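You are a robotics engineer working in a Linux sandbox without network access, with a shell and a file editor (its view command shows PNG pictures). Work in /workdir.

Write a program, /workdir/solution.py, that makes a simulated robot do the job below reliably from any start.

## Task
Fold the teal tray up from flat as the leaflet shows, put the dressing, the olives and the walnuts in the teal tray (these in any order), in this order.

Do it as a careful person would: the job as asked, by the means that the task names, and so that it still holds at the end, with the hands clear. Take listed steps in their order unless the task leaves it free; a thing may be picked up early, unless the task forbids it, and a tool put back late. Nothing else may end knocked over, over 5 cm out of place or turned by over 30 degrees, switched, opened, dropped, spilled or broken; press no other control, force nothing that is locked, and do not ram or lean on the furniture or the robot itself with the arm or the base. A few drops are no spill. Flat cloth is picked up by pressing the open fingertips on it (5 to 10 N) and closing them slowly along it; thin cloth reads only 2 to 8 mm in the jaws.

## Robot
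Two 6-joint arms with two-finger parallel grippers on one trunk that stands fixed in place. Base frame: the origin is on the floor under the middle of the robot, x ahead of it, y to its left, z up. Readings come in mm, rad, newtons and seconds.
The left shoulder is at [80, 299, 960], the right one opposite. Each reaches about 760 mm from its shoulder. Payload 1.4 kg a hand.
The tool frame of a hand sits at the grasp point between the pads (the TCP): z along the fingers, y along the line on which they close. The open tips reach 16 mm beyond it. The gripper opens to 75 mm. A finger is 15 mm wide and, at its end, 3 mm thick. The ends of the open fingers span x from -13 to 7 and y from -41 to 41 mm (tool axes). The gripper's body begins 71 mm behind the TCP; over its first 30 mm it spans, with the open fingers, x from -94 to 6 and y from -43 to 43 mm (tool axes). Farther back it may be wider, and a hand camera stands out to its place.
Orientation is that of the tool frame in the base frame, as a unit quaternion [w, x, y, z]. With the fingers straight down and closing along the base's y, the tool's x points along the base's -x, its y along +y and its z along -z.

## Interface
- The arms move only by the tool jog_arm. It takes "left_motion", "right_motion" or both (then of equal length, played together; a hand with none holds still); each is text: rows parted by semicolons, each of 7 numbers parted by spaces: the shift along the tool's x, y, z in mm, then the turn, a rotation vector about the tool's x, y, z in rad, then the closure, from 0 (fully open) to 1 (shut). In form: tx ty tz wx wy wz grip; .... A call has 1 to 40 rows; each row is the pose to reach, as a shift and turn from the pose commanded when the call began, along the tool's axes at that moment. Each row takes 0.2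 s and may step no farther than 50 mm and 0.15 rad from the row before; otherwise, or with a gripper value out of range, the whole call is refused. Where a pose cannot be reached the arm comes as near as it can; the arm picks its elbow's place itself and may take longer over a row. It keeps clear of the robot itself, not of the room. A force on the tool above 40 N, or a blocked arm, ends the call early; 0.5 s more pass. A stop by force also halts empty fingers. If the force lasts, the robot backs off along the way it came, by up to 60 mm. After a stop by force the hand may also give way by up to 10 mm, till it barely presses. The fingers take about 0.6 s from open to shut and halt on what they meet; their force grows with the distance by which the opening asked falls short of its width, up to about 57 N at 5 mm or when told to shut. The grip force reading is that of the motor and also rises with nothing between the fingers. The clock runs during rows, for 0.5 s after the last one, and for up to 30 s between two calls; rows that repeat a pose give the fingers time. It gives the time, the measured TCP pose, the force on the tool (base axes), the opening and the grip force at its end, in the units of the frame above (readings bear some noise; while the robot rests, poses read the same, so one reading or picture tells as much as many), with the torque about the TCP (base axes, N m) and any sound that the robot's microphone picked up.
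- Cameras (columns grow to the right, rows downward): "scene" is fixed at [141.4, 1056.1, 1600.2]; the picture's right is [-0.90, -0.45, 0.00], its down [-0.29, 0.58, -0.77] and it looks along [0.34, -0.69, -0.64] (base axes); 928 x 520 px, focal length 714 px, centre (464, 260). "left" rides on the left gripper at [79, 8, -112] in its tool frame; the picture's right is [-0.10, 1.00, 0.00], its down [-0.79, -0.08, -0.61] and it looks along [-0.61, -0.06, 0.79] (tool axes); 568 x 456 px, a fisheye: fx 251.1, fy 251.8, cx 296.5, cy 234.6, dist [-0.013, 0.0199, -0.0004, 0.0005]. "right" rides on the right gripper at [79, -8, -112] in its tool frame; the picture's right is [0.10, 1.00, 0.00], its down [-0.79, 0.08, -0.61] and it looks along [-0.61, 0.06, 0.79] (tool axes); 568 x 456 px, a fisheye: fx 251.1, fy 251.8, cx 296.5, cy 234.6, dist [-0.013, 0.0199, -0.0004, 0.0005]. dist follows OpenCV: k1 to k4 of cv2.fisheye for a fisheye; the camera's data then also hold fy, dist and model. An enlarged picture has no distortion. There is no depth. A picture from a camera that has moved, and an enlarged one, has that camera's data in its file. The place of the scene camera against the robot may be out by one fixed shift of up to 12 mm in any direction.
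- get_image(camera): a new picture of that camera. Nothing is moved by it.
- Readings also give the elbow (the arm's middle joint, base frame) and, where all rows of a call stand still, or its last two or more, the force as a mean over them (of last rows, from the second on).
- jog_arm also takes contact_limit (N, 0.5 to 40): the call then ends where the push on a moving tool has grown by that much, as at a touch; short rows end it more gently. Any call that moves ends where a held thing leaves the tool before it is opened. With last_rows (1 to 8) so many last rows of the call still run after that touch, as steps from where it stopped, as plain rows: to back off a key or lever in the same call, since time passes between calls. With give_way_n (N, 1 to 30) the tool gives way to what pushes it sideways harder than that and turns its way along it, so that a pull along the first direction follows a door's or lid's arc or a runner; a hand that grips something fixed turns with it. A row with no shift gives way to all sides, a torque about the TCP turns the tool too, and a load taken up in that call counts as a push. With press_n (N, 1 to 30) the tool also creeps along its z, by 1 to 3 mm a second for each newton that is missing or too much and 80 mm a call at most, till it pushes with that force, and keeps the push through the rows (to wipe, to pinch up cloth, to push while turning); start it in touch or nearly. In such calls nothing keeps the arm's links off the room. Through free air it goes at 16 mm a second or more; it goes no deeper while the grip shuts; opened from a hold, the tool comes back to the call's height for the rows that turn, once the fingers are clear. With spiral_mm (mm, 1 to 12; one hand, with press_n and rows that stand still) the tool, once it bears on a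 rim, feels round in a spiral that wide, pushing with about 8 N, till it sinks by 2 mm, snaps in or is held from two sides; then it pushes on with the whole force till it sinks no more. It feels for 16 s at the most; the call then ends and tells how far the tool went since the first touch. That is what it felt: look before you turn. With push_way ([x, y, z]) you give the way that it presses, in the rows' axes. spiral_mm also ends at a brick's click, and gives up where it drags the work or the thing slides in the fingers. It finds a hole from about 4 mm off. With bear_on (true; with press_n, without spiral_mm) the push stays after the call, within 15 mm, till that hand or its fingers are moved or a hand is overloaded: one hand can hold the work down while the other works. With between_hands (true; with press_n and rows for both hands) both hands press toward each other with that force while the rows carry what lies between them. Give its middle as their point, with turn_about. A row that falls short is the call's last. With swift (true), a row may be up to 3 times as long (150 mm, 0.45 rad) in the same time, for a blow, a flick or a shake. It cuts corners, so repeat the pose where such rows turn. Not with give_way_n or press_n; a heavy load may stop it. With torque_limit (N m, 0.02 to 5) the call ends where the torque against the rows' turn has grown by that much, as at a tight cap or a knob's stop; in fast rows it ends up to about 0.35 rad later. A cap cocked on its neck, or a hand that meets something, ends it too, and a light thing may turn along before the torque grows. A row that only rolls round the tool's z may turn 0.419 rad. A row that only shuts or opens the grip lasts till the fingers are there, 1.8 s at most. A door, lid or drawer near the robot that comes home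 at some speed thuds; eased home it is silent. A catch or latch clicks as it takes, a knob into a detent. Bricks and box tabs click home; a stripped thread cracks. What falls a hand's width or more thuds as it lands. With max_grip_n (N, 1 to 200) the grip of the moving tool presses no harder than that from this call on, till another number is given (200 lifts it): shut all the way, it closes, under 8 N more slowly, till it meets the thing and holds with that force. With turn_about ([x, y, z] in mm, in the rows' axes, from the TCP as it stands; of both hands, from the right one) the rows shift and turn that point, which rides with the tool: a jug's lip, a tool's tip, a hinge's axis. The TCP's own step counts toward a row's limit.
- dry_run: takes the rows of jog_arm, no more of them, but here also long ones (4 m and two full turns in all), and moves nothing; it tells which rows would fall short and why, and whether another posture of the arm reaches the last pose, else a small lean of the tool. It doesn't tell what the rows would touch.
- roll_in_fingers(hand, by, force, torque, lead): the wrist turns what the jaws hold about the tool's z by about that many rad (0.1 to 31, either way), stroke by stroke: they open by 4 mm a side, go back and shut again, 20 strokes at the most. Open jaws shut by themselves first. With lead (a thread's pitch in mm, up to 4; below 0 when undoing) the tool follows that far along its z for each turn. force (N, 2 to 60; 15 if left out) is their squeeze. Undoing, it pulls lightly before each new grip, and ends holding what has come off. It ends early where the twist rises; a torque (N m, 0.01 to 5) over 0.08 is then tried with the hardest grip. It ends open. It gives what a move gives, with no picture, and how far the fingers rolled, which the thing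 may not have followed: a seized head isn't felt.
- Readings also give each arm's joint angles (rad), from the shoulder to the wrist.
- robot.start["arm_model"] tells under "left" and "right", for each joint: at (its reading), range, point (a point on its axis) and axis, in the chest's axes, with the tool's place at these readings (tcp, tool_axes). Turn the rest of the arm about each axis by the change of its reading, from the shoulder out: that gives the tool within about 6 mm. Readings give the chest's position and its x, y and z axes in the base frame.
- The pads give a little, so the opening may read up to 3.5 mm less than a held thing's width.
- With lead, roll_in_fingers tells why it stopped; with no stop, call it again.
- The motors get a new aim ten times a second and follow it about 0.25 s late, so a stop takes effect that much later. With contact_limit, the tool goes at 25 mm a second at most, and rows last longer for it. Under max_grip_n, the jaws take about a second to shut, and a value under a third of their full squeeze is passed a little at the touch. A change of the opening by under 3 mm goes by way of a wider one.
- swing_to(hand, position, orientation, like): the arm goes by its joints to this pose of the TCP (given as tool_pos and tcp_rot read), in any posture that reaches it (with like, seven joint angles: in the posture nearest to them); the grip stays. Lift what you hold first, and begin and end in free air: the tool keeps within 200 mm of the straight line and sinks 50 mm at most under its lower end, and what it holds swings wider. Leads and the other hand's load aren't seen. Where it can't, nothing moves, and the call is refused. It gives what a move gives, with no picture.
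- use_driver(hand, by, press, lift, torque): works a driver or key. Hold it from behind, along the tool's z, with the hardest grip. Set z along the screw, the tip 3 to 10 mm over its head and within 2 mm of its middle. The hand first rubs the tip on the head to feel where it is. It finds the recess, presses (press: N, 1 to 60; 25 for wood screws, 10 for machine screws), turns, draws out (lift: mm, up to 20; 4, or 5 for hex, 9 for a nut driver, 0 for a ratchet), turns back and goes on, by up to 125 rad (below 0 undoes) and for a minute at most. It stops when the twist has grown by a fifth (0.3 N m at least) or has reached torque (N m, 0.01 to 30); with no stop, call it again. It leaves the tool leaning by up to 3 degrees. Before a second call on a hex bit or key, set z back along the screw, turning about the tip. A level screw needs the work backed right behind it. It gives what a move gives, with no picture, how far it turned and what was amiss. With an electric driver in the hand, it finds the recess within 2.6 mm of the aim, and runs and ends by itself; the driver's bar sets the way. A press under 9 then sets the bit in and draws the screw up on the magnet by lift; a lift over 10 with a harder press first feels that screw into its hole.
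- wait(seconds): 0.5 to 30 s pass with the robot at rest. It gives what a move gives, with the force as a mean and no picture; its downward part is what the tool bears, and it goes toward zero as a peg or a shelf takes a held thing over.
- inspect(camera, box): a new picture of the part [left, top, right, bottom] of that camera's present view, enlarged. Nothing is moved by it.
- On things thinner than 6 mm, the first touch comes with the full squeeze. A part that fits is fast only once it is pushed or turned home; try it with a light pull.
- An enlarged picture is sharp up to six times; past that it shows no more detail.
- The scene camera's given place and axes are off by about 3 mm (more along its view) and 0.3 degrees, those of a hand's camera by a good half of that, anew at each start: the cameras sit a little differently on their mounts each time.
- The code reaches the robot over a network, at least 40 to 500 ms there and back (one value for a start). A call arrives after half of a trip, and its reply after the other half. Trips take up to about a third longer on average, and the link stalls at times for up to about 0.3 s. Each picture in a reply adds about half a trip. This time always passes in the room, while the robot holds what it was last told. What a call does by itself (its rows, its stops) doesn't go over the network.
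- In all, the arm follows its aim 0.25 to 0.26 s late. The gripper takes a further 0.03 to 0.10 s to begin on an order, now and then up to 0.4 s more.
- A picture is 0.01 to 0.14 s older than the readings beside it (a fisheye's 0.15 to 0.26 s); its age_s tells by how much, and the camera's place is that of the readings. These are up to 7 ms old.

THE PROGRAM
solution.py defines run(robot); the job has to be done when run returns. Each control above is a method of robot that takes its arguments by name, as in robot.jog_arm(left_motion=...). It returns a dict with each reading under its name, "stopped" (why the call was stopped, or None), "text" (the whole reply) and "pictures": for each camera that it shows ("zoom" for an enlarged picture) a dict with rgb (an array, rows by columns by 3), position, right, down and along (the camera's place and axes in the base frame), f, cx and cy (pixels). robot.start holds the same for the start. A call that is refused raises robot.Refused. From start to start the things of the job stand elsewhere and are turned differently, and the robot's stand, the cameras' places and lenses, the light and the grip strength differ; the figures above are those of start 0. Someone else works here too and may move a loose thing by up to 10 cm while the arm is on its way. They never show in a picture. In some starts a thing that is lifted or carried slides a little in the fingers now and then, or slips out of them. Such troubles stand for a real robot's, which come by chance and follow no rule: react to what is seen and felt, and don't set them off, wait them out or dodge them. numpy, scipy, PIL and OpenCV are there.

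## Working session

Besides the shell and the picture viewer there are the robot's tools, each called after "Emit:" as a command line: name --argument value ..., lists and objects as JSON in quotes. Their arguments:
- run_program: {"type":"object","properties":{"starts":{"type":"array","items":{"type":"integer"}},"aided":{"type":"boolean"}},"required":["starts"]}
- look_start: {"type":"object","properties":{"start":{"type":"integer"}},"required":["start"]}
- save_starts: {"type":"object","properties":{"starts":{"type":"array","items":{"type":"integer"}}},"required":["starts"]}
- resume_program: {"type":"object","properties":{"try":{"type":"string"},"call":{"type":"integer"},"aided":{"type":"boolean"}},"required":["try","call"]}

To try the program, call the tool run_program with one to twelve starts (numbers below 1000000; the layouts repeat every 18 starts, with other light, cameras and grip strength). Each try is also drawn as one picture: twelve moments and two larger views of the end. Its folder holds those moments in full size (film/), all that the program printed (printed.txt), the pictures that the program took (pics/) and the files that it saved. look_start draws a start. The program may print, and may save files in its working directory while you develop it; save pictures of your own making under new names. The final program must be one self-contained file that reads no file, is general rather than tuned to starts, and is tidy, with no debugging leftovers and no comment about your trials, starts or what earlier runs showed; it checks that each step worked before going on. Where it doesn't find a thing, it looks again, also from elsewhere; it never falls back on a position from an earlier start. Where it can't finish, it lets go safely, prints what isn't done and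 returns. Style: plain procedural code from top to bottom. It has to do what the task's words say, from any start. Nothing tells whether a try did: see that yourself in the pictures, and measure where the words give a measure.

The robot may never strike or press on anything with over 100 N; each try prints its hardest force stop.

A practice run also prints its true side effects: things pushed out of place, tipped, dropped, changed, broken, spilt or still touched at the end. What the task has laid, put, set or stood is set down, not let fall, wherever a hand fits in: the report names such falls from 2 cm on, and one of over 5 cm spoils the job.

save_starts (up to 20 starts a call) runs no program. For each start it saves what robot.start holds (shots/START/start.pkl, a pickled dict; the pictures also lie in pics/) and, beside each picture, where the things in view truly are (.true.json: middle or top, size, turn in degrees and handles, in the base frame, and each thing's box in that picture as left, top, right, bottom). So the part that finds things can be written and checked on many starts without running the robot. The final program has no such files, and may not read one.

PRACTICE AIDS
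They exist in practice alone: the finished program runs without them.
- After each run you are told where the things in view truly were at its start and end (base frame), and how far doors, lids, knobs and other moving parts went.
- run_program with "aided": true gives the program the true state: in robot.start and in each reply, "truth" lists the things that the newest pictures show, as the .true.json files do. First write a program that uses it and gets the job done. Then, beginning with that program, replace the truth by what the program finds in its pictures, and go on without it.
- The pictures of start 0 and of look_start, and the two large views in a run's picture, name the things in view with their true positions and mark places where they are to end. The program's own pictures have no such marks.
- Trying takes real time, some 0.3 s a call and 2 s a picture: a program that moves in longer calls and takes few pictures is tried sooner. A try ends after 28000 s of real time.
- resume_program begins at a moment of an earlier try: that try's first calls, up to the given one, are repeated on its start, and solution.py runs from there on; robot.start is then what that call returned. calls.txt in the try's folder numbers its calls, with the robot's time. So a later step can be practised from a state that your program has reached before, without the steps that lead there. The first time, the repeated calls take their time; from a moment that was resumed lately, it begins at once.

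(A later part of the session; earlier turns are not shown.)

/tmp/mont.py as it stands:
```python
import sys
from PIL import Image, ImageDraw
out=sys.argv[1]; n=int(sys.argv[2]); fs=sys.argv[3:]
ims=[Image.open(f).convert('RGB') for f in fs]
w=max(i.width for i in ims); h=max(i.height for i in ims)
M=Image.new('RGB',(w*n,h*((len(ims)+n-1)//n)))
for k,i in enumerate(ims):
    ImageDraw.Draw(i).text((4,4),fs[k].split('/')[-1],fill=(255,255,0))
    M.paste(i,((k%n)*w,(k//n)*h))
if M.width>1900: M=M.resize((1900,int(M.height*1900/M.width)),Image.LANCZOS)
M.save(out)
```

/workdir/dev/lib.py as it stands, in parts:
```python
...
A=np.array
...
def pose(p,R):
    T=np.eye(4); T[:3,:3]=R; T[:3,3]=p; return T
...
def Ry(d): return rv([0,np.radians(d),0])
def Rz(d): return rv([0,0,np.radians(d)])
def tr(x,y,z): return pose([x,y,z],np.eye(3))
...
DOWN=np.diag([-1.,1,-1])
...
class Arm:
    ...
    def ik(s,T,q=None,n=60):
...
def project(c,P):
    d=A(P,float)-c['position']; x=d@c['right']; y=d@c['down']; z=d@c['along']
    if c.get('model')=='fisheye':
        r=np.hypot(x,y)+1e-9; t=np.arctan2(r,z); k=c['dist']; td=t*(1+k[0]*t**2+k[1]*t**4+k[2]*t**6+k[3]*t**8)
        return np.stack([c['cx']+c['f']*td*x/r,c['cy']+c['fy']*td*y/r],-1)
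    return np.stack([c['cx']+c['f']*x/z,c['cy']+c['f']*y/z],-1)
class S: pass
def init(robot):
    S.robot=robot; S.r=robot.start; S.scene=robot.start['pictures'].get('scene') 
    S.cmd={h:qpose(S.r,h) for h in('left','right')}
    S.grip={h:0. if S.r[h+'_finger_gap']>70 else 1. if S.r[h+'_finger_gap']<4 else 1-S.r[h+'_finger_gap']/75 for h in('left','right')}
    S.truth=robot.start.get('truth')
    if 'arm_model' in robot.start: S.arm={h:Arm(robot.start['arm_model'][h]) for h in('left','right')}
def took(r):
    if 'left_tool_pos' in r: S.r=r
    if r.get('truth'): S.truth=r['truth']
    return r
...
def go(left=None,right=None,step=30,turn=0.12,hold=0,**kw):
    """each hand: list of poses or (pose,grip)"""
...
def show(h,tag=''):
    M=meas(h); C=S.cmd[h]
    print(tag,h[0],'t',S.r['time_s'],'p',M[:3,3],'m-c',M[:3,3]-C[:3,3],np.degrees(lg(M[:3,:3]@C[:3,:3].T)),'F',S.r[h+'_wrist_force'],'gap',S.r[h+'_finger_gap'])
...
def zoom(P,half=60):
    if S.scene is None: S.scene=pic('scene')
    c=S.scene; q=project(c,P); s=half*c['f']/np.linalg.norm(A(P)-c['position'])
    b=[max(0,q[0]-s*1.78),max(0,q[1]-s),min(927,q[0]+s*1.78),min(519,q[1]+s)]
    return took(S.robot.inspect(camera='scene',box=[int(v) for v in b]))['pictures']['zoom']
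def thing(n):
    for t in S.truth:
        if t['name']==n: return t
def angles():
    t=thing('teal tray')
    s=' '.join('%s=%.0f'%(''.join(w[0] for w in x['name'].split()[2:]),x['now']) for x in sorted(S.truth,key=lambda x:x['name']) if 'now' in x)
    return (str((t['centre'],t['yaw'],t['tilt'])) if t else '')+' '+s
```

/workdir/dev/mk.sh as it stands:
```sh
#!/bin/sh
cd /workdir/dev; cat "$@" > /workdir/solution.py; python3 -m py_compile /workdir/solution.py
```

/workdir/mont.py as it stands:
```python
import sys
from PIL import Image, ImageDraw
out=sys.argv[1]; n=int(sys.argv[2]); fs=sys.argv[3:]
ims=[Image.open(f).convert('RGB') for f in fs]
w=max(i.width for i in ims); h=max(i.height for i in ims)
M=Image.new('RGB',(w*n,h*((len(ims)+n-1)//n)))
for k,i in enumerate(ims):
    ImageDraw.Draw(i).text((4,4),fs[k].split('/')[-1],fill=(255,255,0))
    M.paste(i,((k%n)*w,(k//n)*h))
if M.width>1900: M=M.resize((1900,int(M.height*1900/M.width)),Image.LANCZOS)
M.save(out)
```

Emit:
run_program --starts '[12]'

```text
start 12: the program ran to its end; ended at 13 s after 14 calls; force stops 0; side effects: none; picture: runs/003_start12/film.png
truly, at the start (base frame, mm): teal tray middle [459.0, 199.0, 741.0], turned 102.0 degrees; dressing middle [464.0, -181.0, 796.0], turned -150.0 degrees; teal tray inside top [455.0, 198.0, 742.0], turned 102.0 degrees; olives middle [385.0, -170.0, 790.0], turned -142.0 degrees; walnuts middle [306.0, -159.0, 783.0], turned -134.0 degrees; teal tray back wall middle [393.0, 185.0, 741.0], turned to -0.0 degrees (shut 90.0, open 0.0); teal tray right back ear middle [370.0, 305.0, 741.0], turned to 0.0 degrees (shut 90.0, open 0.0); teal tray right outer wall middle [433.0, 323.0, 741.0], turned to 0.0 degrees (shut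 90.0, open 0.0); teal tray left back ear middle [420.0, 65.0, 741.0], turned to 0.0 degrees (shut 90.0, open 0.0); teal tray right wall top middle [428.0, 346.0, 741.0], turned to -0.0 degrees (shut 90.0, open 0.0); teal tray front wall middle [525.0, 212.0, 741.0], turned to -0.0 degrees (shut 90.0, open 0.0); teal tray right inner wall middle [423.0, 368.0, 741.0], turned to -0.0 degrees (shut 90.0, open 0.0); teal tray left outer wall middle [485.0, 74.0, 741.0], turned to 0.0 degrees (shut 90.0, open 0.0); teal tray right front ear middle [498.0, 332.0, 741.0], turned to 0.0 degrees (shut 90.0, open 0.0); teal tray left wall top middle [490.0, 52.0, 741.0], turned to -0.0 degrees (shut 90.0, open 0.0); teal tray left inner wall middle [494.0, 29.0, 741.0], turned to -0.0 degrees (shut 90.0, open 0.0)
truly, at the end (base frame, mm): teal tray middle [459.0, 199.0, 741.0], turned 102.0 degrees; dressing middle [464.0, -181.0, 796.0], turned -150.0 degrees; teal tray inside top [455.0, 198.0, 742.0], turned 102.0 degrees; olives middle [385.0, -170.0, 790.0], turned -142.0 degrees; walnuts middle [306.0, -159.0, 783.0], turned -134.0 degrees; teal tray right front ear middle [498.0, 332.0, 741.0], turned to 0.0 degrees (shut 90.0, open 0.0); teal tray right outer wall middle [433.0, 323.0, 741.0], turned to 0.0 degrees (shut 90.0, open 0.0); teal tray right wall top middle [428.0, 346.0, 741.0], turned to -0.0 degrees (shut 90.0, open 0.0); teal tray right inner wall middle [423.0, 368.0, 741.0], turned to -0.0 degrees (shut 90.0, open 0.0); teal tray front wall middle [525.0, 212.0, 741.0], turned to -0.0 degrees (shut 90.0, open 0.0); teal tray right back ear middle [370.0, 305.0, 741.0], turned to 0.0 degrees (shut 90.0, open 0.0); teal tray back wall middle [393.0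, 185.0, 741.0], turned to -0.0 degrees (shut 90.0, open 0.0); tray leaflet middle [721.0, 135.0, 873.0], turned -88.0 degrees; teal tray left front ear middle [548.0, 92.0, 741.0], turned to 0.0 degrees (shut 90.0, open 0.0); teal tray left outer wall middle [485.0, 74.0, 741.0], turned to 0.0 degrees (shut 90.0, open 0.0); teal tray left wall top middle [490.0, 52.0, 741.0], turned to -0.0 degrees (shut 90.0, open 0.0)
truly, parts that move: teal tray back wall turns from 90 (shut) to 0 (open) degrees: -0 at the start, -0 to -0 on the way, -0 at the end; teal tray right back ear turns from 90 (shut) to 0 (open) degrees: 0 at the start, 0 to 0 on the way, 0 at the end; teal tray right outer wall turns from 90 (shut) to 0 (open) degrees: 0 at the start, 0 to 0 on the way, 0 at the end; teal tray left back ear turns from 90 (shut) to 0 (open) degrees: 0 at the start, 0 to 0 on the way, 0 at the end; teal tray right wall top turns from 90 (shut) to 0 (open) degrees: -0 at the start, -0 to -0 on the way, -0 at the end; teal tray front wall turns from 90 (shut) to 0 (open) degrees: -0 at the start, -0 to -0 on the way, -0 at the end; teal tray right inner wall turns from 90 (shut) to 0 (open) degrees: -0 at the start, -0 to -0 on the way, -0 at the end; teal tray left outer wall turns from 90 (shut) to 0 (open) degrees: 0 at the start, 0 to 0 on the way, 0 at the end
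[ 0.2  0.8  2.4 -1.5  2.5  2.1] 71.4668971824019
[ 0.3  0.6  2.2 -1.3  2.6 -0.9] 0.0001364922537948777
 l t 1.8 p [520.6 329.2 930.6] m-c [ 0.6 -0.8  0.6] [ 0.  -0.2 -0.4] F [0.1, 0.2, 1.5] gap 74.9
 l t 3.2 p [520.5 329.5 930.2] m-c [ 0.5 -0.5  0.2] [ 0.1  0.  -0.1] F [0.6, -0.4, -0.6] gap 74.9
[[-0.5251831652922396, -0.4501641413005112, 0.7221737247925861, 520.5], [0.548998903058138, 0.46918613313494395, 0.6917113392990174, 329.5], [-0.6502175384704612, 0.7597477333701316, 0.0007309612590532533, 930.2], [0.0, 0.0, 0.0, 1.0]]
 l t 5.8 p [520.2 329.3 929.9] m-c [ 0.2 -0.7 -0.1] [ 0.   0.2 -0.2] F [0.1, -0.9, -0.3] gap 0.0
[[-0.5252581183596364, -0.44750377307573125, 0.723770876852805, 520.2], [0.5492598774624939, 0.47133961679543424, 0.6900380805789046, 329.3], [-0.6499365323684919, 0.7599864069324642, -0.0017790926627419823, 929.9], [0.0, 0.0, 0.0, 1.0]]
[ 0.2  0.5  2.4 -1.4  2.5  0.7] 3.304882878204675e-05
 l t 8.2 p [519.6 330.3 928.9] m-c [-0.4  0.3 -1.1] [0.2 0.4 0.2] F [0.7, -1.0, -1.4] gap 0.0
 l t 10.0 p [519.6 330.3 929.4] m-c [-0.4  0.3 -0.6] [-0.   0.2  0.1] F [0.9, -1.1, -0.1] gap 74.9
[[0.4484625573631624, -0.5288818653491535, 0.7205312672938571, 519.6], [-0.4696417262191357, 0.5464549215945209, 0.6934144991698946, 330.3], [-0.7604722109565887, -0.649361987777176, -0.0033204205866075864, 929.4], [0.0, 0.0, 0.0, 1.0]]
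 l t 12.6 p [519.7 329.7 929.9] m-c [-0.3 -0.3 -0.1] [-0.   0.1  0.2] F [0.7, -1.1, -0.5] gap 0.0
[[0.45150162865797383, -0.5280855911317721, 0.7192161620529699, 519.7], [-0.4687211581389854, 0.545503322382185, 0.6947852914266722, 329.7], [-0.7592409072435738, -0.6508085230764918, -0.0012292513779026404, 929.9], [0.0, 0.0, 0.0, 1.0]]
[ 0.3  0.9  2.2 -1.5  2.6 -2.1] 76.16857148494817
```

```bash
cd /workdir; ls runs/003_start12/pics | grep png; cat > /tmp/g.py <<'E'
exec(open('/workdir/dev/lib.py').read())
from PIL import Image, ImageDraw
import glob
def load(p):
    c=json.load(open(p+'.json')); c['rgb']=np.array(Image.open(p+'.png').convert('RGB')); 
    for k in('position','right','down','along'): c[k]=A(c[k])
    return c
Ts=[A(eval(l)) for l in open('runs/003_start12/printed.txt') if l.startswith('[[')]
fs=sorted(glob.glob('runs/003_start12/pics/*zoom.png'))
M=Image.new('RGB',(1860,1500))
for i,T in enumerate(Ts):
    c=load(fs[2*i][:-4]); K=3
    a=np.arange(-125,125,1/K); z=np.arange(-270,40,1/K)
    ax=0 if i<2 else 1
    P=T[:3,3]+a[:,None,None]*T[:3,ax]+z[None,:,None]*T[:3,2]
    q=project(c,P).astype(np.float32)
    im=cv2.remap(c['rgb'],q[...,0],q[...,1],cv2.INTER_CUBIC); im=(255*(im/255.)**0.6).astype(np.uint8)
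    I=Image.fromarray(im);d=ImageDraw.Draw(I)
    for k in range(-120,121,20): d.line([(0,(k+125)*K),(930,(k+125)*K)],fill=(255,0,0) if k==0 else (0,120,255)); d.text((2,(k+125)*K),str(k),fill='yellow')
    for k in range(-260,40,20): d.line([((k+270)*K,0),((k+270)*K,750)],fill=(255,0,0) if k==0 else (0,120,255)); d.text(((k+270)*K,2),str(k),fill='yellow')
    M.paste(I,((i%2)*930,(i//2)*750))
M.save('/tmp/m.png')
E
python3 /tmp/g.py
```

```text
000_left.png
000_right.png
000_scene.png
003_zoom.png
004_zoom.png
007_zoom.png
008_zoom.png
011_zoom.png
012_zoom.png
015_zoom.png
016_zoom.png
```

View /tmp/m.png

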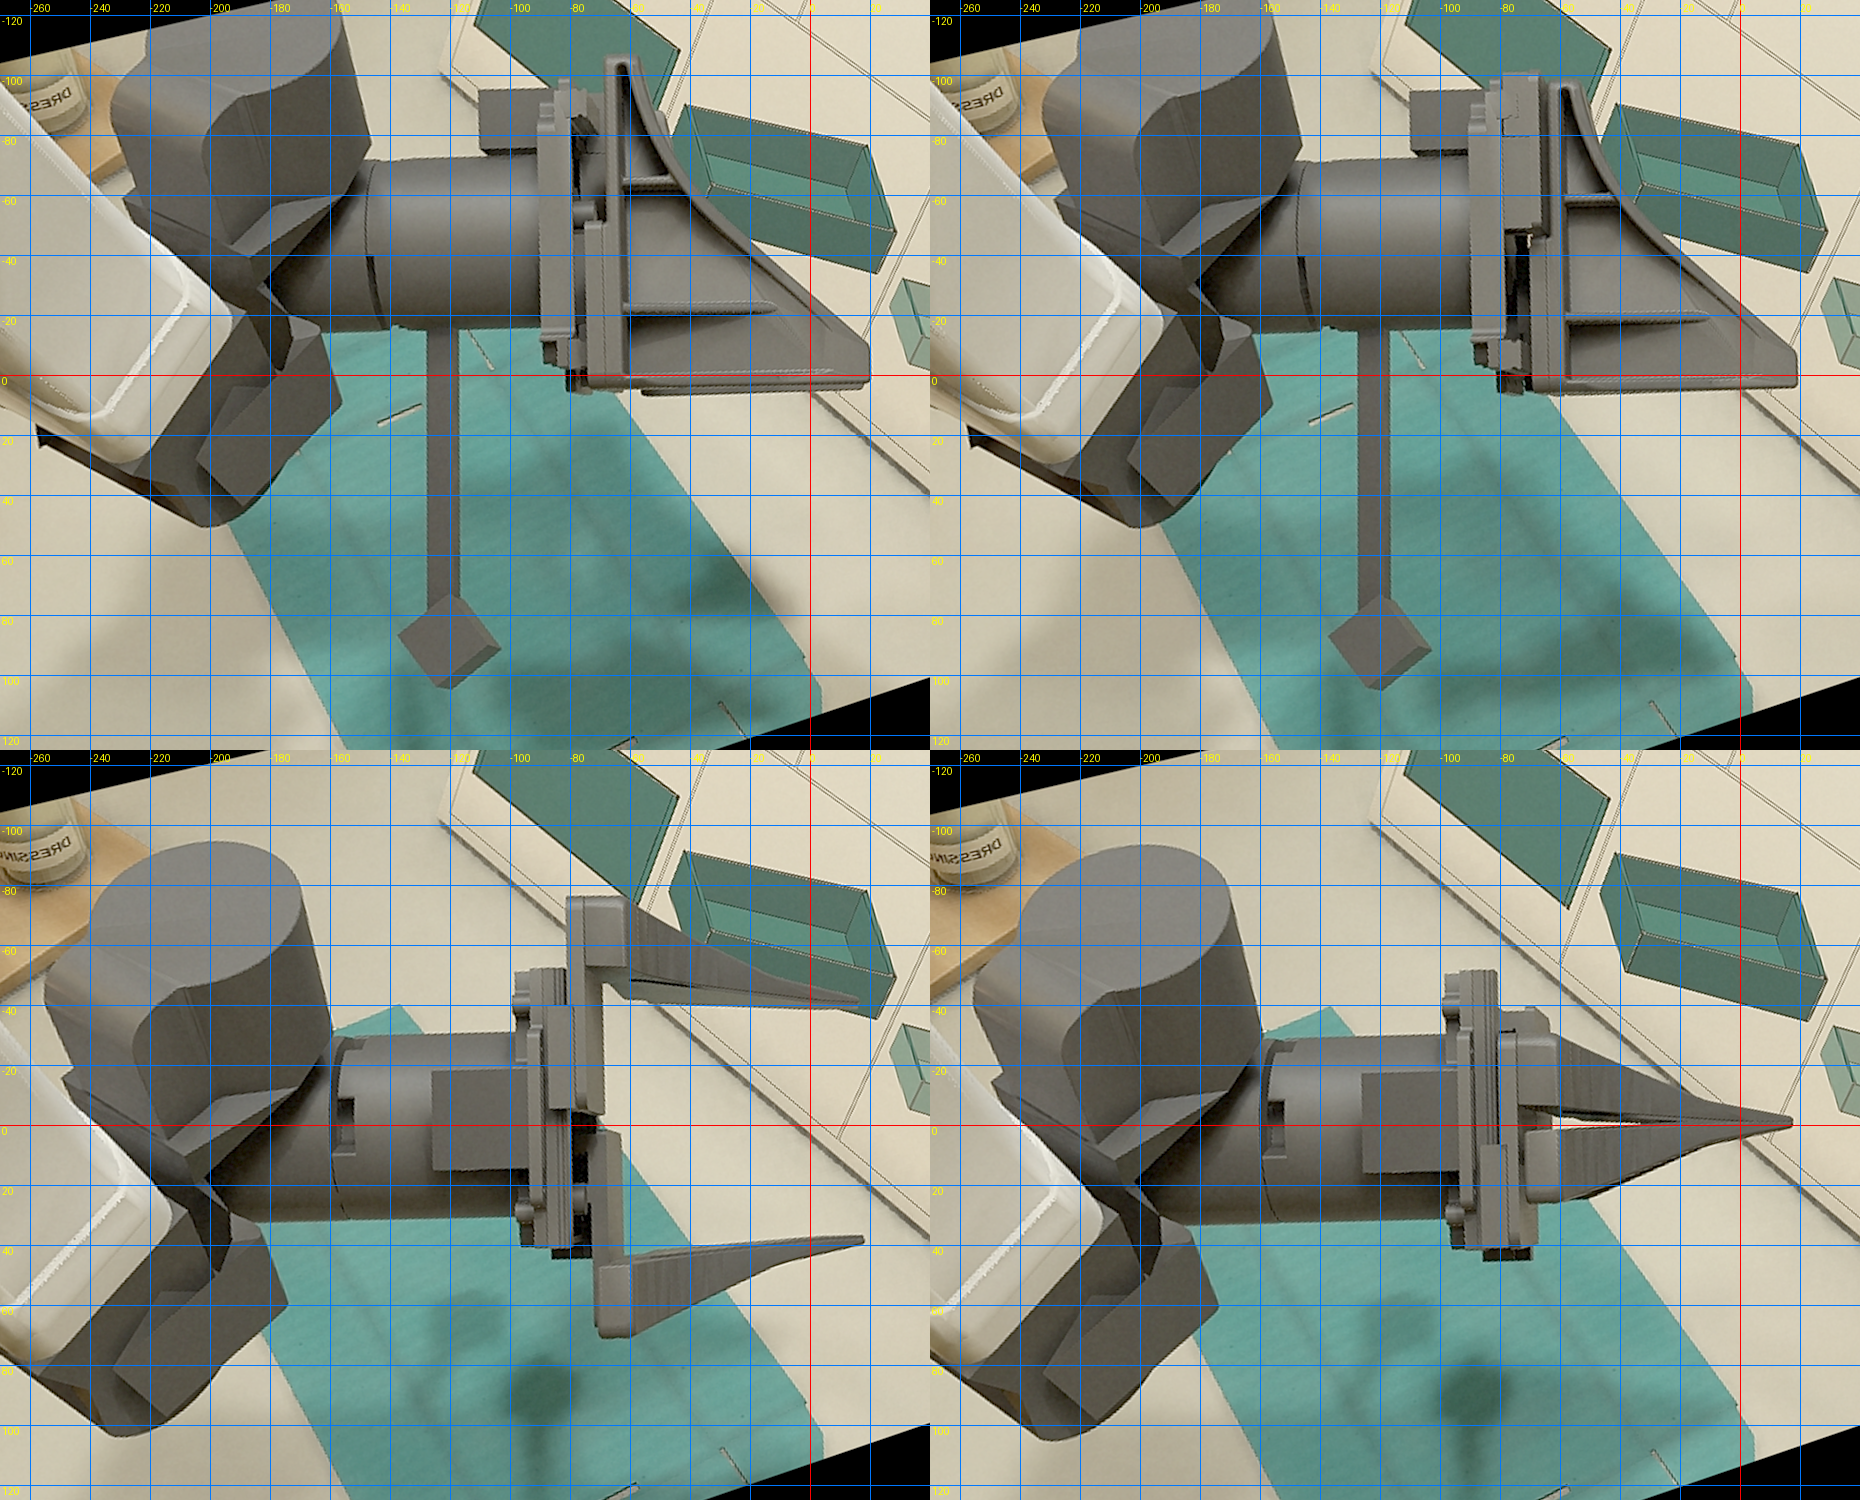

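```bash
cd /workdir/dev; cat >> lib.py <<'E'
def trayframe():
    t=thing('teal tray'); a=(t['yaw'])%180
    return pose([t['centre'][0],t['centre'][1],740.],Rz(a))
def tip(P,R,off=(-2,0,16)): return pose(A(P,float)-R@A(off,float),R)
def up(T,d): return tr(0,0,d)@T
def lean(az,deg,roll=0):
    """fingers lean by deg from straight down, pointing toward azimuth az; roll 0: camera beneath"""
    return Rz(az)@Ry(-deg)@DOWN@Rz(roll)
def swing(h,T):
    w=Rot.from_matrix(T[:3,:3]).as_quat()
    took(S.robot.swing_to(hand=h,position=[float(v) for v in T[:3,3]],orientation=[float(w[3]),float(w[0]),float(w[1]),float(w[2])]))
    S.cmd[h]=T
E
cat > /tmp/t.py <<'E'
exec(open('/workdir/dev/lib.py').read())
np.set_printoptions(precision=2)
s=pickle.load(open('/workdir/shots/2/start.pkl','rb'))
L=Arm(s['arm_model']['left']); R_=Arm(s['arm_model']['right'])
for az in(30,45,60,90):
  for deg in (20,30,45):
    print('R',az,deg,R_.ik(tip([413,100,742],lean(az,deg))))
for deg in (0,20,45,65):
  for roll in (0,90,-90,180):
    print('L',deg,roll,L.ik(tip([385,320,742],lean(-82,deg,roll))))
E
python3 /tmp/t.py
```

```text
R 30 20 (array([0.86, 1.07, 1.1 , 0.64, 1.68, 0.32]), np.float64(0.0037061655390542877))
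R 30 30 (array([0.88, 0.93, 1.43, 0.29, 1.75, 0.32]), np.float64(0.00013967688614607585))
R 30 45 (array([ 0.92,  0.84,  1.78, -0.22,  1.85,  0.29]), np.float64(0.0004357934358560051))
R 45 20 (array([0.85, 1.06, 1.12, 0.61, 1.59, 0.06]), np.float64(0.0015240993488985198))
R 45 30 (array([0.85, 0.92, 1.46, 0.24, 1.61, 0.06]), np.float64(0.0327521069807186))
R 45 45 (array([ 0.86,  0.82,  1.83, -0.29,  1.62,  0.05]), np.float64(0.00024744322047940944))
R 60 20 (array([ 0.84,  1.06,  1.11,  0.62,  1.5 , -0.2 ]), np.float64(0.0014596956800646008))
R 60 30 (array([ 0.82,  0.92,  1.45,  0.26,  1.46, -0.19]), np.float64(0.028137190275926306))
R 60 45 (array([ 0.8 ,  0.83,  1.81, -0.26,  1.4 , -0.17]), np.float64(0.0001534914056609001))
R 90 20 (array([ 0.82,  1.12,  1.  ,  0.76,  1.33, -0.72]), np.float64(0.005325660613540903))
R 90 30 (array([ 0.77,  0.99,  1.29,  0.48,  1.21, -0.72]), np.float64(0.0002461156944079296))
R 90 45 (array([ 0.71,  0.91,  1.59,  0.07,  1.  , -0.69]), np.float64(0.026733208838560625))
L 0 0 (array([ 0.07,  0.56,  2.07,  0.51,  1.57, -1.37]), np.float64(0.00023125397076607666))
L 0 90 (array([-0.  ,  0.4 ,  2.36,  0.38,  1.57, -2.06]), np.float64(193.40590227717237))
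L 0 -90 (array([-0.07,  0.66,  1.89,  0.59,  1.57,  0.07]), np.float64(0.0028498390150251563))
L 0 180 (array([-0.19,  0.54,  2.11,  0.49,  1.57,  1.52]), np.float64(0.011061047710297778))
L 20 0 (array([-0.13,  0.53,  2.11,  0.5 ,  1.22, -1.56]), np.float64(5.676939399056417e-05))
L 20 90 (array([-0.21,  0.4 ,  2.38,  0.38,  1.22, -2.06]), np.float64(236.5339929218559))
L 20 -90 (array([-0.24,  0.7 ,  1.88,  0.6 ,  1.22, -0.11]), np.float64(0.00010765071264949718))
L 20 180 (array([-0.37,  0.66,  2.05,  0.52,  1.23,  1.33]), np.float64(0.03661313622632223))
L 45 0 (array([-0.36,  0.68,  2.  ,  0.68,  0.81, -1.88]), np.float64(0.022694442796442907))
L 45 90 (array([-0.43,  0.55,  2.29,  0.58,  0.83, -2.06]), np.float64(302.6553236069082))
L 45 -90 (array([-0.41,  0.9 ,  1.72,  0.79,  0.82, -0.38]), np.float64(0.015757498174972497))
L 45 180 (array([-0.53,  0.93,  1.84,  0.73,  0.86,  1.05]), np.float64(0.0007455676338174655))
L 65 0 (array([-0.5 ,  0.94,  1.76,  1.08,  0.56, -2.06]), np.float64(48.132486109691165))
L 65 90 (array([-0.54,  0.75,  2.08,  1.  ,  0.58, -2.06]), np.float64(382.6727598831986))
L 65 -90 (array([-0.5 ,  1.18,  1.45,  1.17,  0.56, -0.73]), np.float64(0.03470968150403375))
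L 65 180 (array([-0.59,  1.25,  1.54,  1.11,  0.62,  0.72]), np.float64(0.00019191597937845447))
```

```bash
cd /workdir/dev; cat > e2.py <<'E'
def run(robot):
    init(robot)
    B=trayframe(); print(B)
    W=lambda u,v,z:(B@A([u,v,z,1.]))[:3]
    yaw=np.degrees(np.arctan2(B[1,0],B[0,0]))
    go(left=tip([300,380,900],DOWN))
    T=tip(W(-20,0,2),lean(50,30))
    go(right=[(tip([330,-150,900],lean(30,25)),1),up(T,60),up(T,12)],hold=2); show('right')
    for d in range(9,-20,-3):
        go(right=up(T,d),hold=2); show('right',d)
        if S.r['right_wrist_force'][2]>12: break
    zoom(W(-20,0,2),50)
    for deg in (65,40,15):
        R=lean(yaw-180,deg,-90); sg=1 if R[2,1]<0 else -1
        g=25; off=(-2,sg*(g/2+2),16)
        T=tip(W(212,-22,0),R,off)
        go(left=[(up(T,80),1-g/75),up(T,12)],hold=2); show('left',deg)
        for d in range(8,-20,-2):
            go(left=up(T,d),hold=2); show('left',d)
            if S.r['left_wrist_force'][2]>4: break
        zoom(W(200,0,2),40); print(angles())
        for u in (200,192,186,180,170):
            go(left=up(tip(W(u,-22,0),R,off),d),step=3,hold=2); show('left',u); print(angles())
        zoom(W(190,0,2),40); print(angles())
        go(left=[up(tip(W(200,-22,0),R,off),d),up(T,80)])
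        B=trayframe()
E
./mk.sh lib.py e2.py
```

```text
(no output)
```

Emit:
run_program --starts '[2]' --aided true

```text
start 2: the program ran to its end; ended at 76 s after 55 calls; force stops 0; side effects: topping tray is still touched; picture: runs/004_start2/film.png
truly, at the start (base frame, mm): teal tray middle [413.0, 118.0, 741.0], turned -82.0 degrees; dressing middle [659.0, -130.0, 796.0], turned -46.0 degrees; teal tray inside top [417.0, 118.0, 742.0], turned -82.0 degrees; olives middle [667.0, -209.0, 790.0], turned -38.0 degrees; walnuts middle [675.0, -289.0, 783.0], turned -30.0 degrees; teal tray front wall middle [347.0, 109.0, 741.0], turned to -0.0 degrees (shut 90.0, open 0.0); teal tray left front ear middle [332.0, 230.0, 741.0], turned to 0.0 degrees (shut 90.0, open 0.0); teal tray right front ear middle [365.0, -12.0, 741.0], turned to 0.0 degrees (shut 90.0, open 0.0); teal tray left outer wall middle [396.0, 244.0, 741.0], turned to 0.0 degrees (shut 90.0, open 0.0); teal tray right outer wall middle [431.0, -8.0, 741.0], turned to 0.0 degrees (shut 90.0, open 0.0); teal tray left wall top middle [393.0, 267.0, 741.0], turned to -0.0 degrees (shut 90.0, open 0.0); teal tray right wall top middle [434.0, -31.0, 741.0], turned to -0.0 degrees (shut 90.0, open 0.0); teal tray back wall middle [480.0, 127.0, 741.0], turned to -0.0 degrees (shut 90.0, open 0.0); teal tray left inner wall middle [390.0, 289.0, 741.0], turned to -0.0 degrees (shut 90.0, open 0.0); teal tray right inner wall middle [437.0, -53.0, 741.0], turned to -0.0 degrees (shut 90.0, open 0.0); teal tray left back ear middle [461.0, 248.0, 741.0], turned to 0.0 degrees (shut 90.0, open 0.0)
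truly, at the end (base frame, mm): teal tray middle [425.0, 98.0, 741.0], turned -82.0 degrees; dressing middle [659.0, -130.0, 796.0], turned -46.0 degrees; teal tray inside top [429.0, 99.0, 742.0], turned -82.0 degrees; olives middle [667.0, -209.0, 790.0], turned -38.0 degrees; walnuts middle [675.0, -289.0, 783.0], turned -30.0 degrees; teal tray front wall middle [359.0, 88.0, 741.0], turned to 0.2 degrees (shut 90.0, open 0.0); teal tray back wall middle [491.0, 108.0, 741.0], turned to 0.3 degrees (shut 90.0, open 0.0); teal tray left inner wall middle [400.0, 269.0, 741.0], turned to 0.1 degrees (shut 90.0, open 0.0); teal tray right outer wall middle [443.0, -27.0, 741.0], turned to 0.5 degrees (shut 90.0, open 0.0); teal tray left wall top middle [403.0, 247.0, 741.0], turned to -0.1 degrees (shut 90.0, open 0.0); teal tray right front ear middle [378.0, -33.0, 741.0], turned to 0.6 degrees (shut 90.0, open 0.0); teal tray left outer wall middle [407.0, 224.0, 741.0], turned to 0.0 degrees (shut 90.0, open 0.0); teal tray right back ear middle [507.0, -14.0, 741.0], turned to 0.1 degrees (shut 90.0, open 0.0); teal tray right wall top middle [447.0, -51.0, 741.0], turned to -0.0 degrees (shut 90.0, open 0.0); teal tray left back ear middle [472.0, 229.0, 741.0], turned to 0.4 degrees (shut 90.0, open 0.0); teal tray left front ear middle [343.0, 210.0, 741.0], turned to 0.4 degrees (shut 90.0, open 0.0)
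truly, parts that move: teal tray front wall turns from 90 (shut) to 0 (open) degrees: -0 at the start, -0 to 0.2 on the way, 0.2 at the end; teal tray left front ear turns from 90 (shut) to 0 (open) degrees: 0 at the start, 0 to 0.4 on the way, 0.4 at the end; teal tray right front ear turns from 90 (shut) to 0 (open) degrees: 0 at the start, 0 to 0.6 on the way, 0.6 at the end; teal tray left outer wall turns from 90 (shut) to 0 (open) degrees: 0 at the start, 0 to 0 on the way, 0 at the end; teal tray right outer wall turns from 90 (shut) to 0 (open) degrees: 0 at the start, 0 to 0.5 on the way, 0.5 at the end; teal tray left wall top turns from 90 (shut) to 0 (open) degrees: -0 at the start, -0.2 to -0 on the way, -0.1 at the end; teal tray right wall top turns from 90 (shut) to 0 (open) degrees: -0 at the start, -0 to -0 on the way, -0 at the end; teal tray back wall turns from 90 (shut) to 0 (open) degrees: -0 at the start, -0 to 0.3 on the way, 0.3 at the end
-0
180 l t 51.4 p [412.6 293.8 761.9] m-c [-1.1 11.7  4.3] [1.8 0.2 0.4] F [0.2, 15.4, 18.7] gap 25.3
([422.0, 103.0, 741.0], -81.0, 0) bw=0 fw=0 lbe=0 lfe=0 liw=0 low=0 lwt=-0 rbe=0 rfe=0 row=0 rwt=-0
170 l t 53.2 p [413.1 285.2 762.2] m-c [-2.2 12.9  4.6] [2.5 0.9 0.3] F [-0.2, 17.1, 20.2] gap 25.4
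([425.0, 97.0, 741.0], -82.0, 0) bw=0 fw=0 lbe=0 lfe=0 liw=0 low=0 lwt=-0 rbe=0 rfe=1 row=0 rwt=-0
([425.0, 97.0, 741.0], -82.0, 0) bw=0 fw=0 lbe=0 lfe=0 liw=0 low=0 lwt=-0 rbe=0 rfe=1 row=0 rwt=-0
15 l t 57.3 p [416.3 300.2 774. ] m-c [-0.4  0.2  2.8] [-0.3 -0.2 -0.2] F [-1.2, 0.0, 1.0] gap 25.2
8 l t 58.4 p [416.1 300.2 769.7] m-c [-0.6  0.2  2.5] [-0.3 -0.  -0.1] F [-1.1, -0.6, 0.0] gap 25.2
6 l t 59.6 p [416.  300.2 767.5] m-c [-0.7  0.2  2.3] [-0.3 -0.  -0.1] F [-1.8, -0.4, 0.8] gap 25.2
4 l t 60.8 p [416.  300.7 764.7] m-c [-0.7  0.7  1.5] [-0.3 -0.  -0.1] F [1.3, 0.4, -0.3] gap 25.2
2 l t 61.9 p [416.5 299.9 763.6] m-c [-0.2 -0.1  2.4] [-0.3 -0.2 -0.2] F [-0.2, -0.2, 0.4] gap 25.2
0 l t 63.1 p [417.  299.8 760.8] m-c [ 0.3 -0.2  1.6] [-0.3 -0.  -0.2] F [-1.4, 0.1, 1.1] gap 25.2
-2 l t 64.3 p [417.1 299.6 759.6] m-c [ 0.4 -0.4  2.4] [-0.3 -0.  -0.2] F [-0.5, -0.4, 0.7] gap 25.2
-4 l t 65.5 p [417.  299.9 758.8] m-c [ 0.3 -0.1  3.6] [-0.3 -0.  -0.1] F [-0.9, 0.3, 5.7] gap 25.2
([425.0, 98.0, 741.0], -82.0, 0) bw=0 fw=0 lbe=0 lfe=0 liw=0 low=0 lwt=-0 rbe=0 rfe=1 row=0 rwt=-0
200 l t 67.5 p [417.  296.6 758.2] m-c [-1.3  8.5  3. ] [ 2.1  0.2 -0.3] F [0.3, 5.2, 8.7] gap 25.4
([425.0, 98.0, 741.0], -82.0, 0) bw=0 fw=0 lbe=0 lfe=0 liw=0 low=0 lwt=-0 rbe=0 rfe=1 row=0 rwt=-0
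192 l t 69.1 p [417.  295.3 757.5] m-c [-2.5 15.2  2.3] [ 3.9  0.5 -0.9] F [-1.0, 6.6, 10.6] gap 25.6
([425.0, 98.0, 741.0], -82.0, 0) bw=0 fw=0 lbe=0 lfe=0 liw=0 low=0 lwt=-0 rbe=0 rfe=1 row=0 rwt=-0
186 l t 70.7 p [417.2 292.6 757.2] m-c [-3.1 18.4  2. ] [ 4.9  0.8 -1.1] F [-0.5, 7.6, 10.2] gap 25.7
([425.0, 98.0, 741.0], -82.0, 0) bw=0 fw=0 lbe=0 lfe=0 liw=0 low=0 lwt=-0 rbe=0 rfe=1 row=0 rwt=-0
180 l t 72.3 p [416.9 291.2 756.8] m-c [-4.2 22.9  1.6] [ 6.1  0.8 -1.6] F [-1.2, 8.8, 11.6] gap 25.8
([425.0, 98.0, 741.0], -82.0, 0) bw=0 fw=0 lbe=0 lfe=0 liw=0 low=0 lwt=-0 rbe=0 rfe=1 row=0 rwt=-0
170 l t 74.0 p [417.2 285.9 756. ] m-c [-5.3 27.5  0.8] [ 7.7  1.  -1.8] F [-1.9, 9.0, 14.0] gap 25.9
([425.0, 98.0, 741.0], -82.0, 0) bw=0 fw=0 lbe=0 lfe=0 liw=0 low=0 lwt=-0 rbe=0 rfe=1 row=0 rwt=-0
([425.0, 98.0, 741.0], -82.0, 0) bw=0 fw=0 lbe=0 lfe=0 liw=0 low=0 lwt=-0 rbe=0 rfe=1 row=0 rwt=-0
```

```bash
cd /workdir; grep -v '^(' runs/004_start2/printed.txt | head -48 | cut -c1-130; python3 mont.py /tmp/m.png 3 $(ls runs/004_start2/pics/*zoom.png | head -6)
```

```text
[[ -0.1  -1.    0.  413. ]
 [  1.   -0.1   0.  118. ]
 [  0.    0.    1.  740. ]
 [  0.    0.    0.    1. ]]
 r t 8.2 p [408.4  90.1 769.2] m-c [-1.1 -0.6  2.3] [-0.1  0.  -0.2] F [0.7, -0.1, 0.6] gap 0.0
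9 r t 9.3 p [408.4  90.5 766.1] m-c [-1.1 -0.2  2.2] [-0.3  0.  -0.3] F [-2.1, -1.8, 3.8] gap 0.0
6 r t 10.5 p [408.5  90.9 765.1] m-c [-1.   0.2  4.2] [-0.3  0.  -0.3] F [-3.0, -2.4, 7.8] gap 0.0
3 r t 11.7 p [408.4  90.5 764.2] m-c [-1.1 -0.2  6.3] [-0.3  0.  -0.3] F [-1.9, -2.4, 11.0] gap 0.0
0 r t 12.8 p [408.7  90.3 763.4] m-c [-0.8 -0.4  8.5] [-0.2  0.  -0.4] F [-3.9, -3.9, 18.1] gap 0.0
65 l t 16.5 p [402.  339.5 774.4] m-c [-0.1  0.5  2.5] [ 0.3  0.1 -0. ] F [-1.6, -0.8, 1.2] gap 25.2
8 l t 17.7 p [402.8 339.6 769.9] m-c [0.7 0.6 2. ] [ 0.3  0.  -0.1] F [0.6, 0.7, 0.7] gap 25.2
6 l t 18.9 p [402.3 339.9 767.6] m-c [0.2 0.9 1.7] [ 0.2  0.1 -0. ] F [-1.5, -1.1, 1.1] gap 25.2
4 l t 20.1 p [401.7 340.  766.1] m-c [-0.4  1.   2.2] [0.1 0.2 0. ] F [-1.5, -0.4, 1.2] gap 25.2
2 l t 21.2 p [402.4 340.3 763.7] m-c [0.3 1.3 1.8] [ 0.1  0.1 -0. ] F [-0.8, -1.2, 1.9] gap 25.2
0 l t 22.4 p [402.4 340.4 763.3] m-c [0.3 1.4 3.4] [-0.1  0.4  0.3] F [-1.7, -0.4, 2.9] gap 25.1
-2 l t 23.6 p [402.1 339.6 763.2] m-c [-0.   0.6  5.3] [-0.6  0.3  0.6] F [0.4, 1.1, 3.0] gap 25.1
-4 l t 24.7 p [401.9 339.1 762.9] m-c [-0.2  0.1  7. ] [-0.9  0.5  0.8] F [0.8, 2.4, 5.3] gap 25.0
200 l t 26.6 p [403.4 327.7 763.2] m-c [-0.4  0.6  7.3] [-0.9  1.3  0.9] F [0.8, 5.7, 4.2] gap 25.0
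192 l t 28.2 p [404.4 321.7 763.1] m-c [-0.5  2.5  7.2] [-0.9  1.1  1.1] F [1.6, 8.5, 5.9] gap 25.0
186 l t 29.6 p [404.9 318.  763. ] m-c [-0.9  4.7  7.1] [-0.3  0.9  0.9] F [1.5, 10.5, 7.5] gap 25.0
180 l t 30.9 p [406.7 312.1 763. ] m-c [0.1 4.8 7.1] [-0.4  0.6  1. ] F [0.6, 12.0, 8.0] gap 25.0
170 l t 32.7 p [409.1 303.2 762.8] m-c [1.1 5.8 6.9] [-0.5  0.5  1. ] F [-0.8, 10.7, 7.4] gap 25.0
40 l t 36.6 p [408.7 313.6 776.3] m-c [ 0.  -0.1  2.7] [ 0.  -0.1 -0. ] F [0.8, 0.6, 1.4] gap 25.2
8 l t 37.8 p [408.6 313.9 772.1] m-c [-0.1  0.2  2.5] [-0.1 -0.  -0.1] F [-1.0, -1.2, 0.4] gap 25.2
6 l t 38.9 p [408.8 314.2 770.1] m-c [0.1 0.5 2.5] [-0.1  0.1  0. ] F [-1.6, -0.2, -0.1] gap 25.2
4 l t 40.1 p [409.3 313.8 768.1] m-c [0.6 0.1 2.5] [ 0.  -0.1 -0. ] F [-0.4, 0.3, 0.6] gap 25.2
2 l t 41.3 p [408.9 314.3 765.9] m-c [0.2 0.6 2.3] [-0.1  0.1  0.1] F [-0.3, -0.4, -0.3] gap 25.2
0 l t 42.5 p [408.5 314.4 763.9] m-c [-0.2  0.7  2.3] [0.  0.  0.1] F [-0.1, -0.3, 0.7] gap 25.2
-2 l t 43.6 p [408.5 314.5 763.5] m-c [-0.2  0.8  3.9] [-0.2  0.   0.2] F [-0.9, -0.7, 3.1] gap 25.1
-4 l t 44.8 p [408.9 314.3 763.4] m-c [0.2 0.6 5.8] [-0.6  0.2  0.3] F [-1.9, -0.4, 4.2] gap 25.1
200 l t 46.7 p [409.8 309.4 762.7] m-c [-0.8  7.5  5.1] [0.6 0.5 0.5] F [0.7, 10.8, 13.3] gap 25.2
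192 l t 48.3 p [411.3 304.1 762.5] m-c [-0.5 10.1  4.9] [1.5 0.5 0.4] F [-0.1, 11.8, 13.0] gap 25.2
186 l t 49.9 p [412.4 297.9 762. ] m-c [-0.4  9.8  4.4] [1.8 0.4 0.3] F [-1.0, 11.2, 15.0] gap 25.3
180 l t 51.4 p [412.6 293.8 761.9] m-c [-1.1 11.7  4.3] [1.8 0.2 0.4] F [0.2, 15.4, 18.7] gap 25.3
170 l t 53.2 p [413.1 285.2 762.2] m-c [-2.2 12.9  4.6] [2.5 0.9 0.3] F [-0.2, 17.1, 20.2] gap 25.4
15 l t 57.3 p [416.3 300.2 774. ] m-c [-0.4  0.2  2.8] [-0.3 -0.2 -0.2] F [-1.2, 0.0, 1.0] gap 25.2
8 l t 58.4 p [416.1 300.2 769.7] m-c [-0.6  0.2  2.5] [-0.3 -0.  -0.1] F [-1.1, -0.6, 0.0] gap 25.2
6 l t 59.6 p [416.  300.2 767.5] m-c [-0.7  0.2  2.3] [-0.3 -0.  -0.1] F [-1.8, -0.4, 0.8] gap 25.2
4 l t 60.8 p [416.  300.7 764.7] m-c [-0.7  0.7  1.5] [-0.3 -0.  -0.1] F [1.3, 0.4, -0.3] gap 25.2
2 l t 61.9 p [416.5 299.9 763.6] m-c [-0.2 -0.1  2.4] [-0.3 -0.2 -0.2] F [-0.2, -0.2, 0.4] gap 25.2
0 l t 63.1 p [417.  299.8 760.8] m-c [ 0.3 -0.2  1.6] [-0.3 -0.  -0.2] F [-1.4, 0.1, 1.1] gap 25.2
-2 l t 64.3 p [417.1 299.6 759.6] m-c [ 0.4 -0.4  2.4] [-0.3 -0.  -0.2] F [-0.5, -0.4, 0.7] gap 25.2
-4 l t 65.5 p [417.  299.9 758.8] m-c [ 0.3 -0.1  3.6] [-0.3 -0.  -0.1] F [-0.9, 0.3, 5.7] gap 25.2
200 l t 67.5 p [417.  296.6 758.2] m-c [-1.3  8.5  3. ] [ 2.1  0.2 -0.3] F [0.3, 5.2, 8.7] gap 25.4
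192 l t 69.1 p [417.  295.3 757.5] m-c [-2.5 15.2  2.3] [ 3.9  0.5 -0.9] F [-1.0, 6.6, 10.6] gap 25.6
186 l t 70.7 p [417.2 292.6 757.2] m-c [-3.1 18.4  2. ] [ 4.9  0.8 -1.1] F [-0.5, 7.6, 10.2] gap 25.7
180 l t 72.3 p [416.9 291.2 756.8] m-c [-4.2 22.9  1.6] [ 6.1  0.8 -1.6] F [-1.2, 8.8, 11.6] gap 25.8
170 l t 74.0 p [417.2 285.9 756. ] m-c [-5.3 27.5  0.8] [ 7.7  1.  -1.8] F [-1.9, 9.0, 14.0] gap 25.9
```

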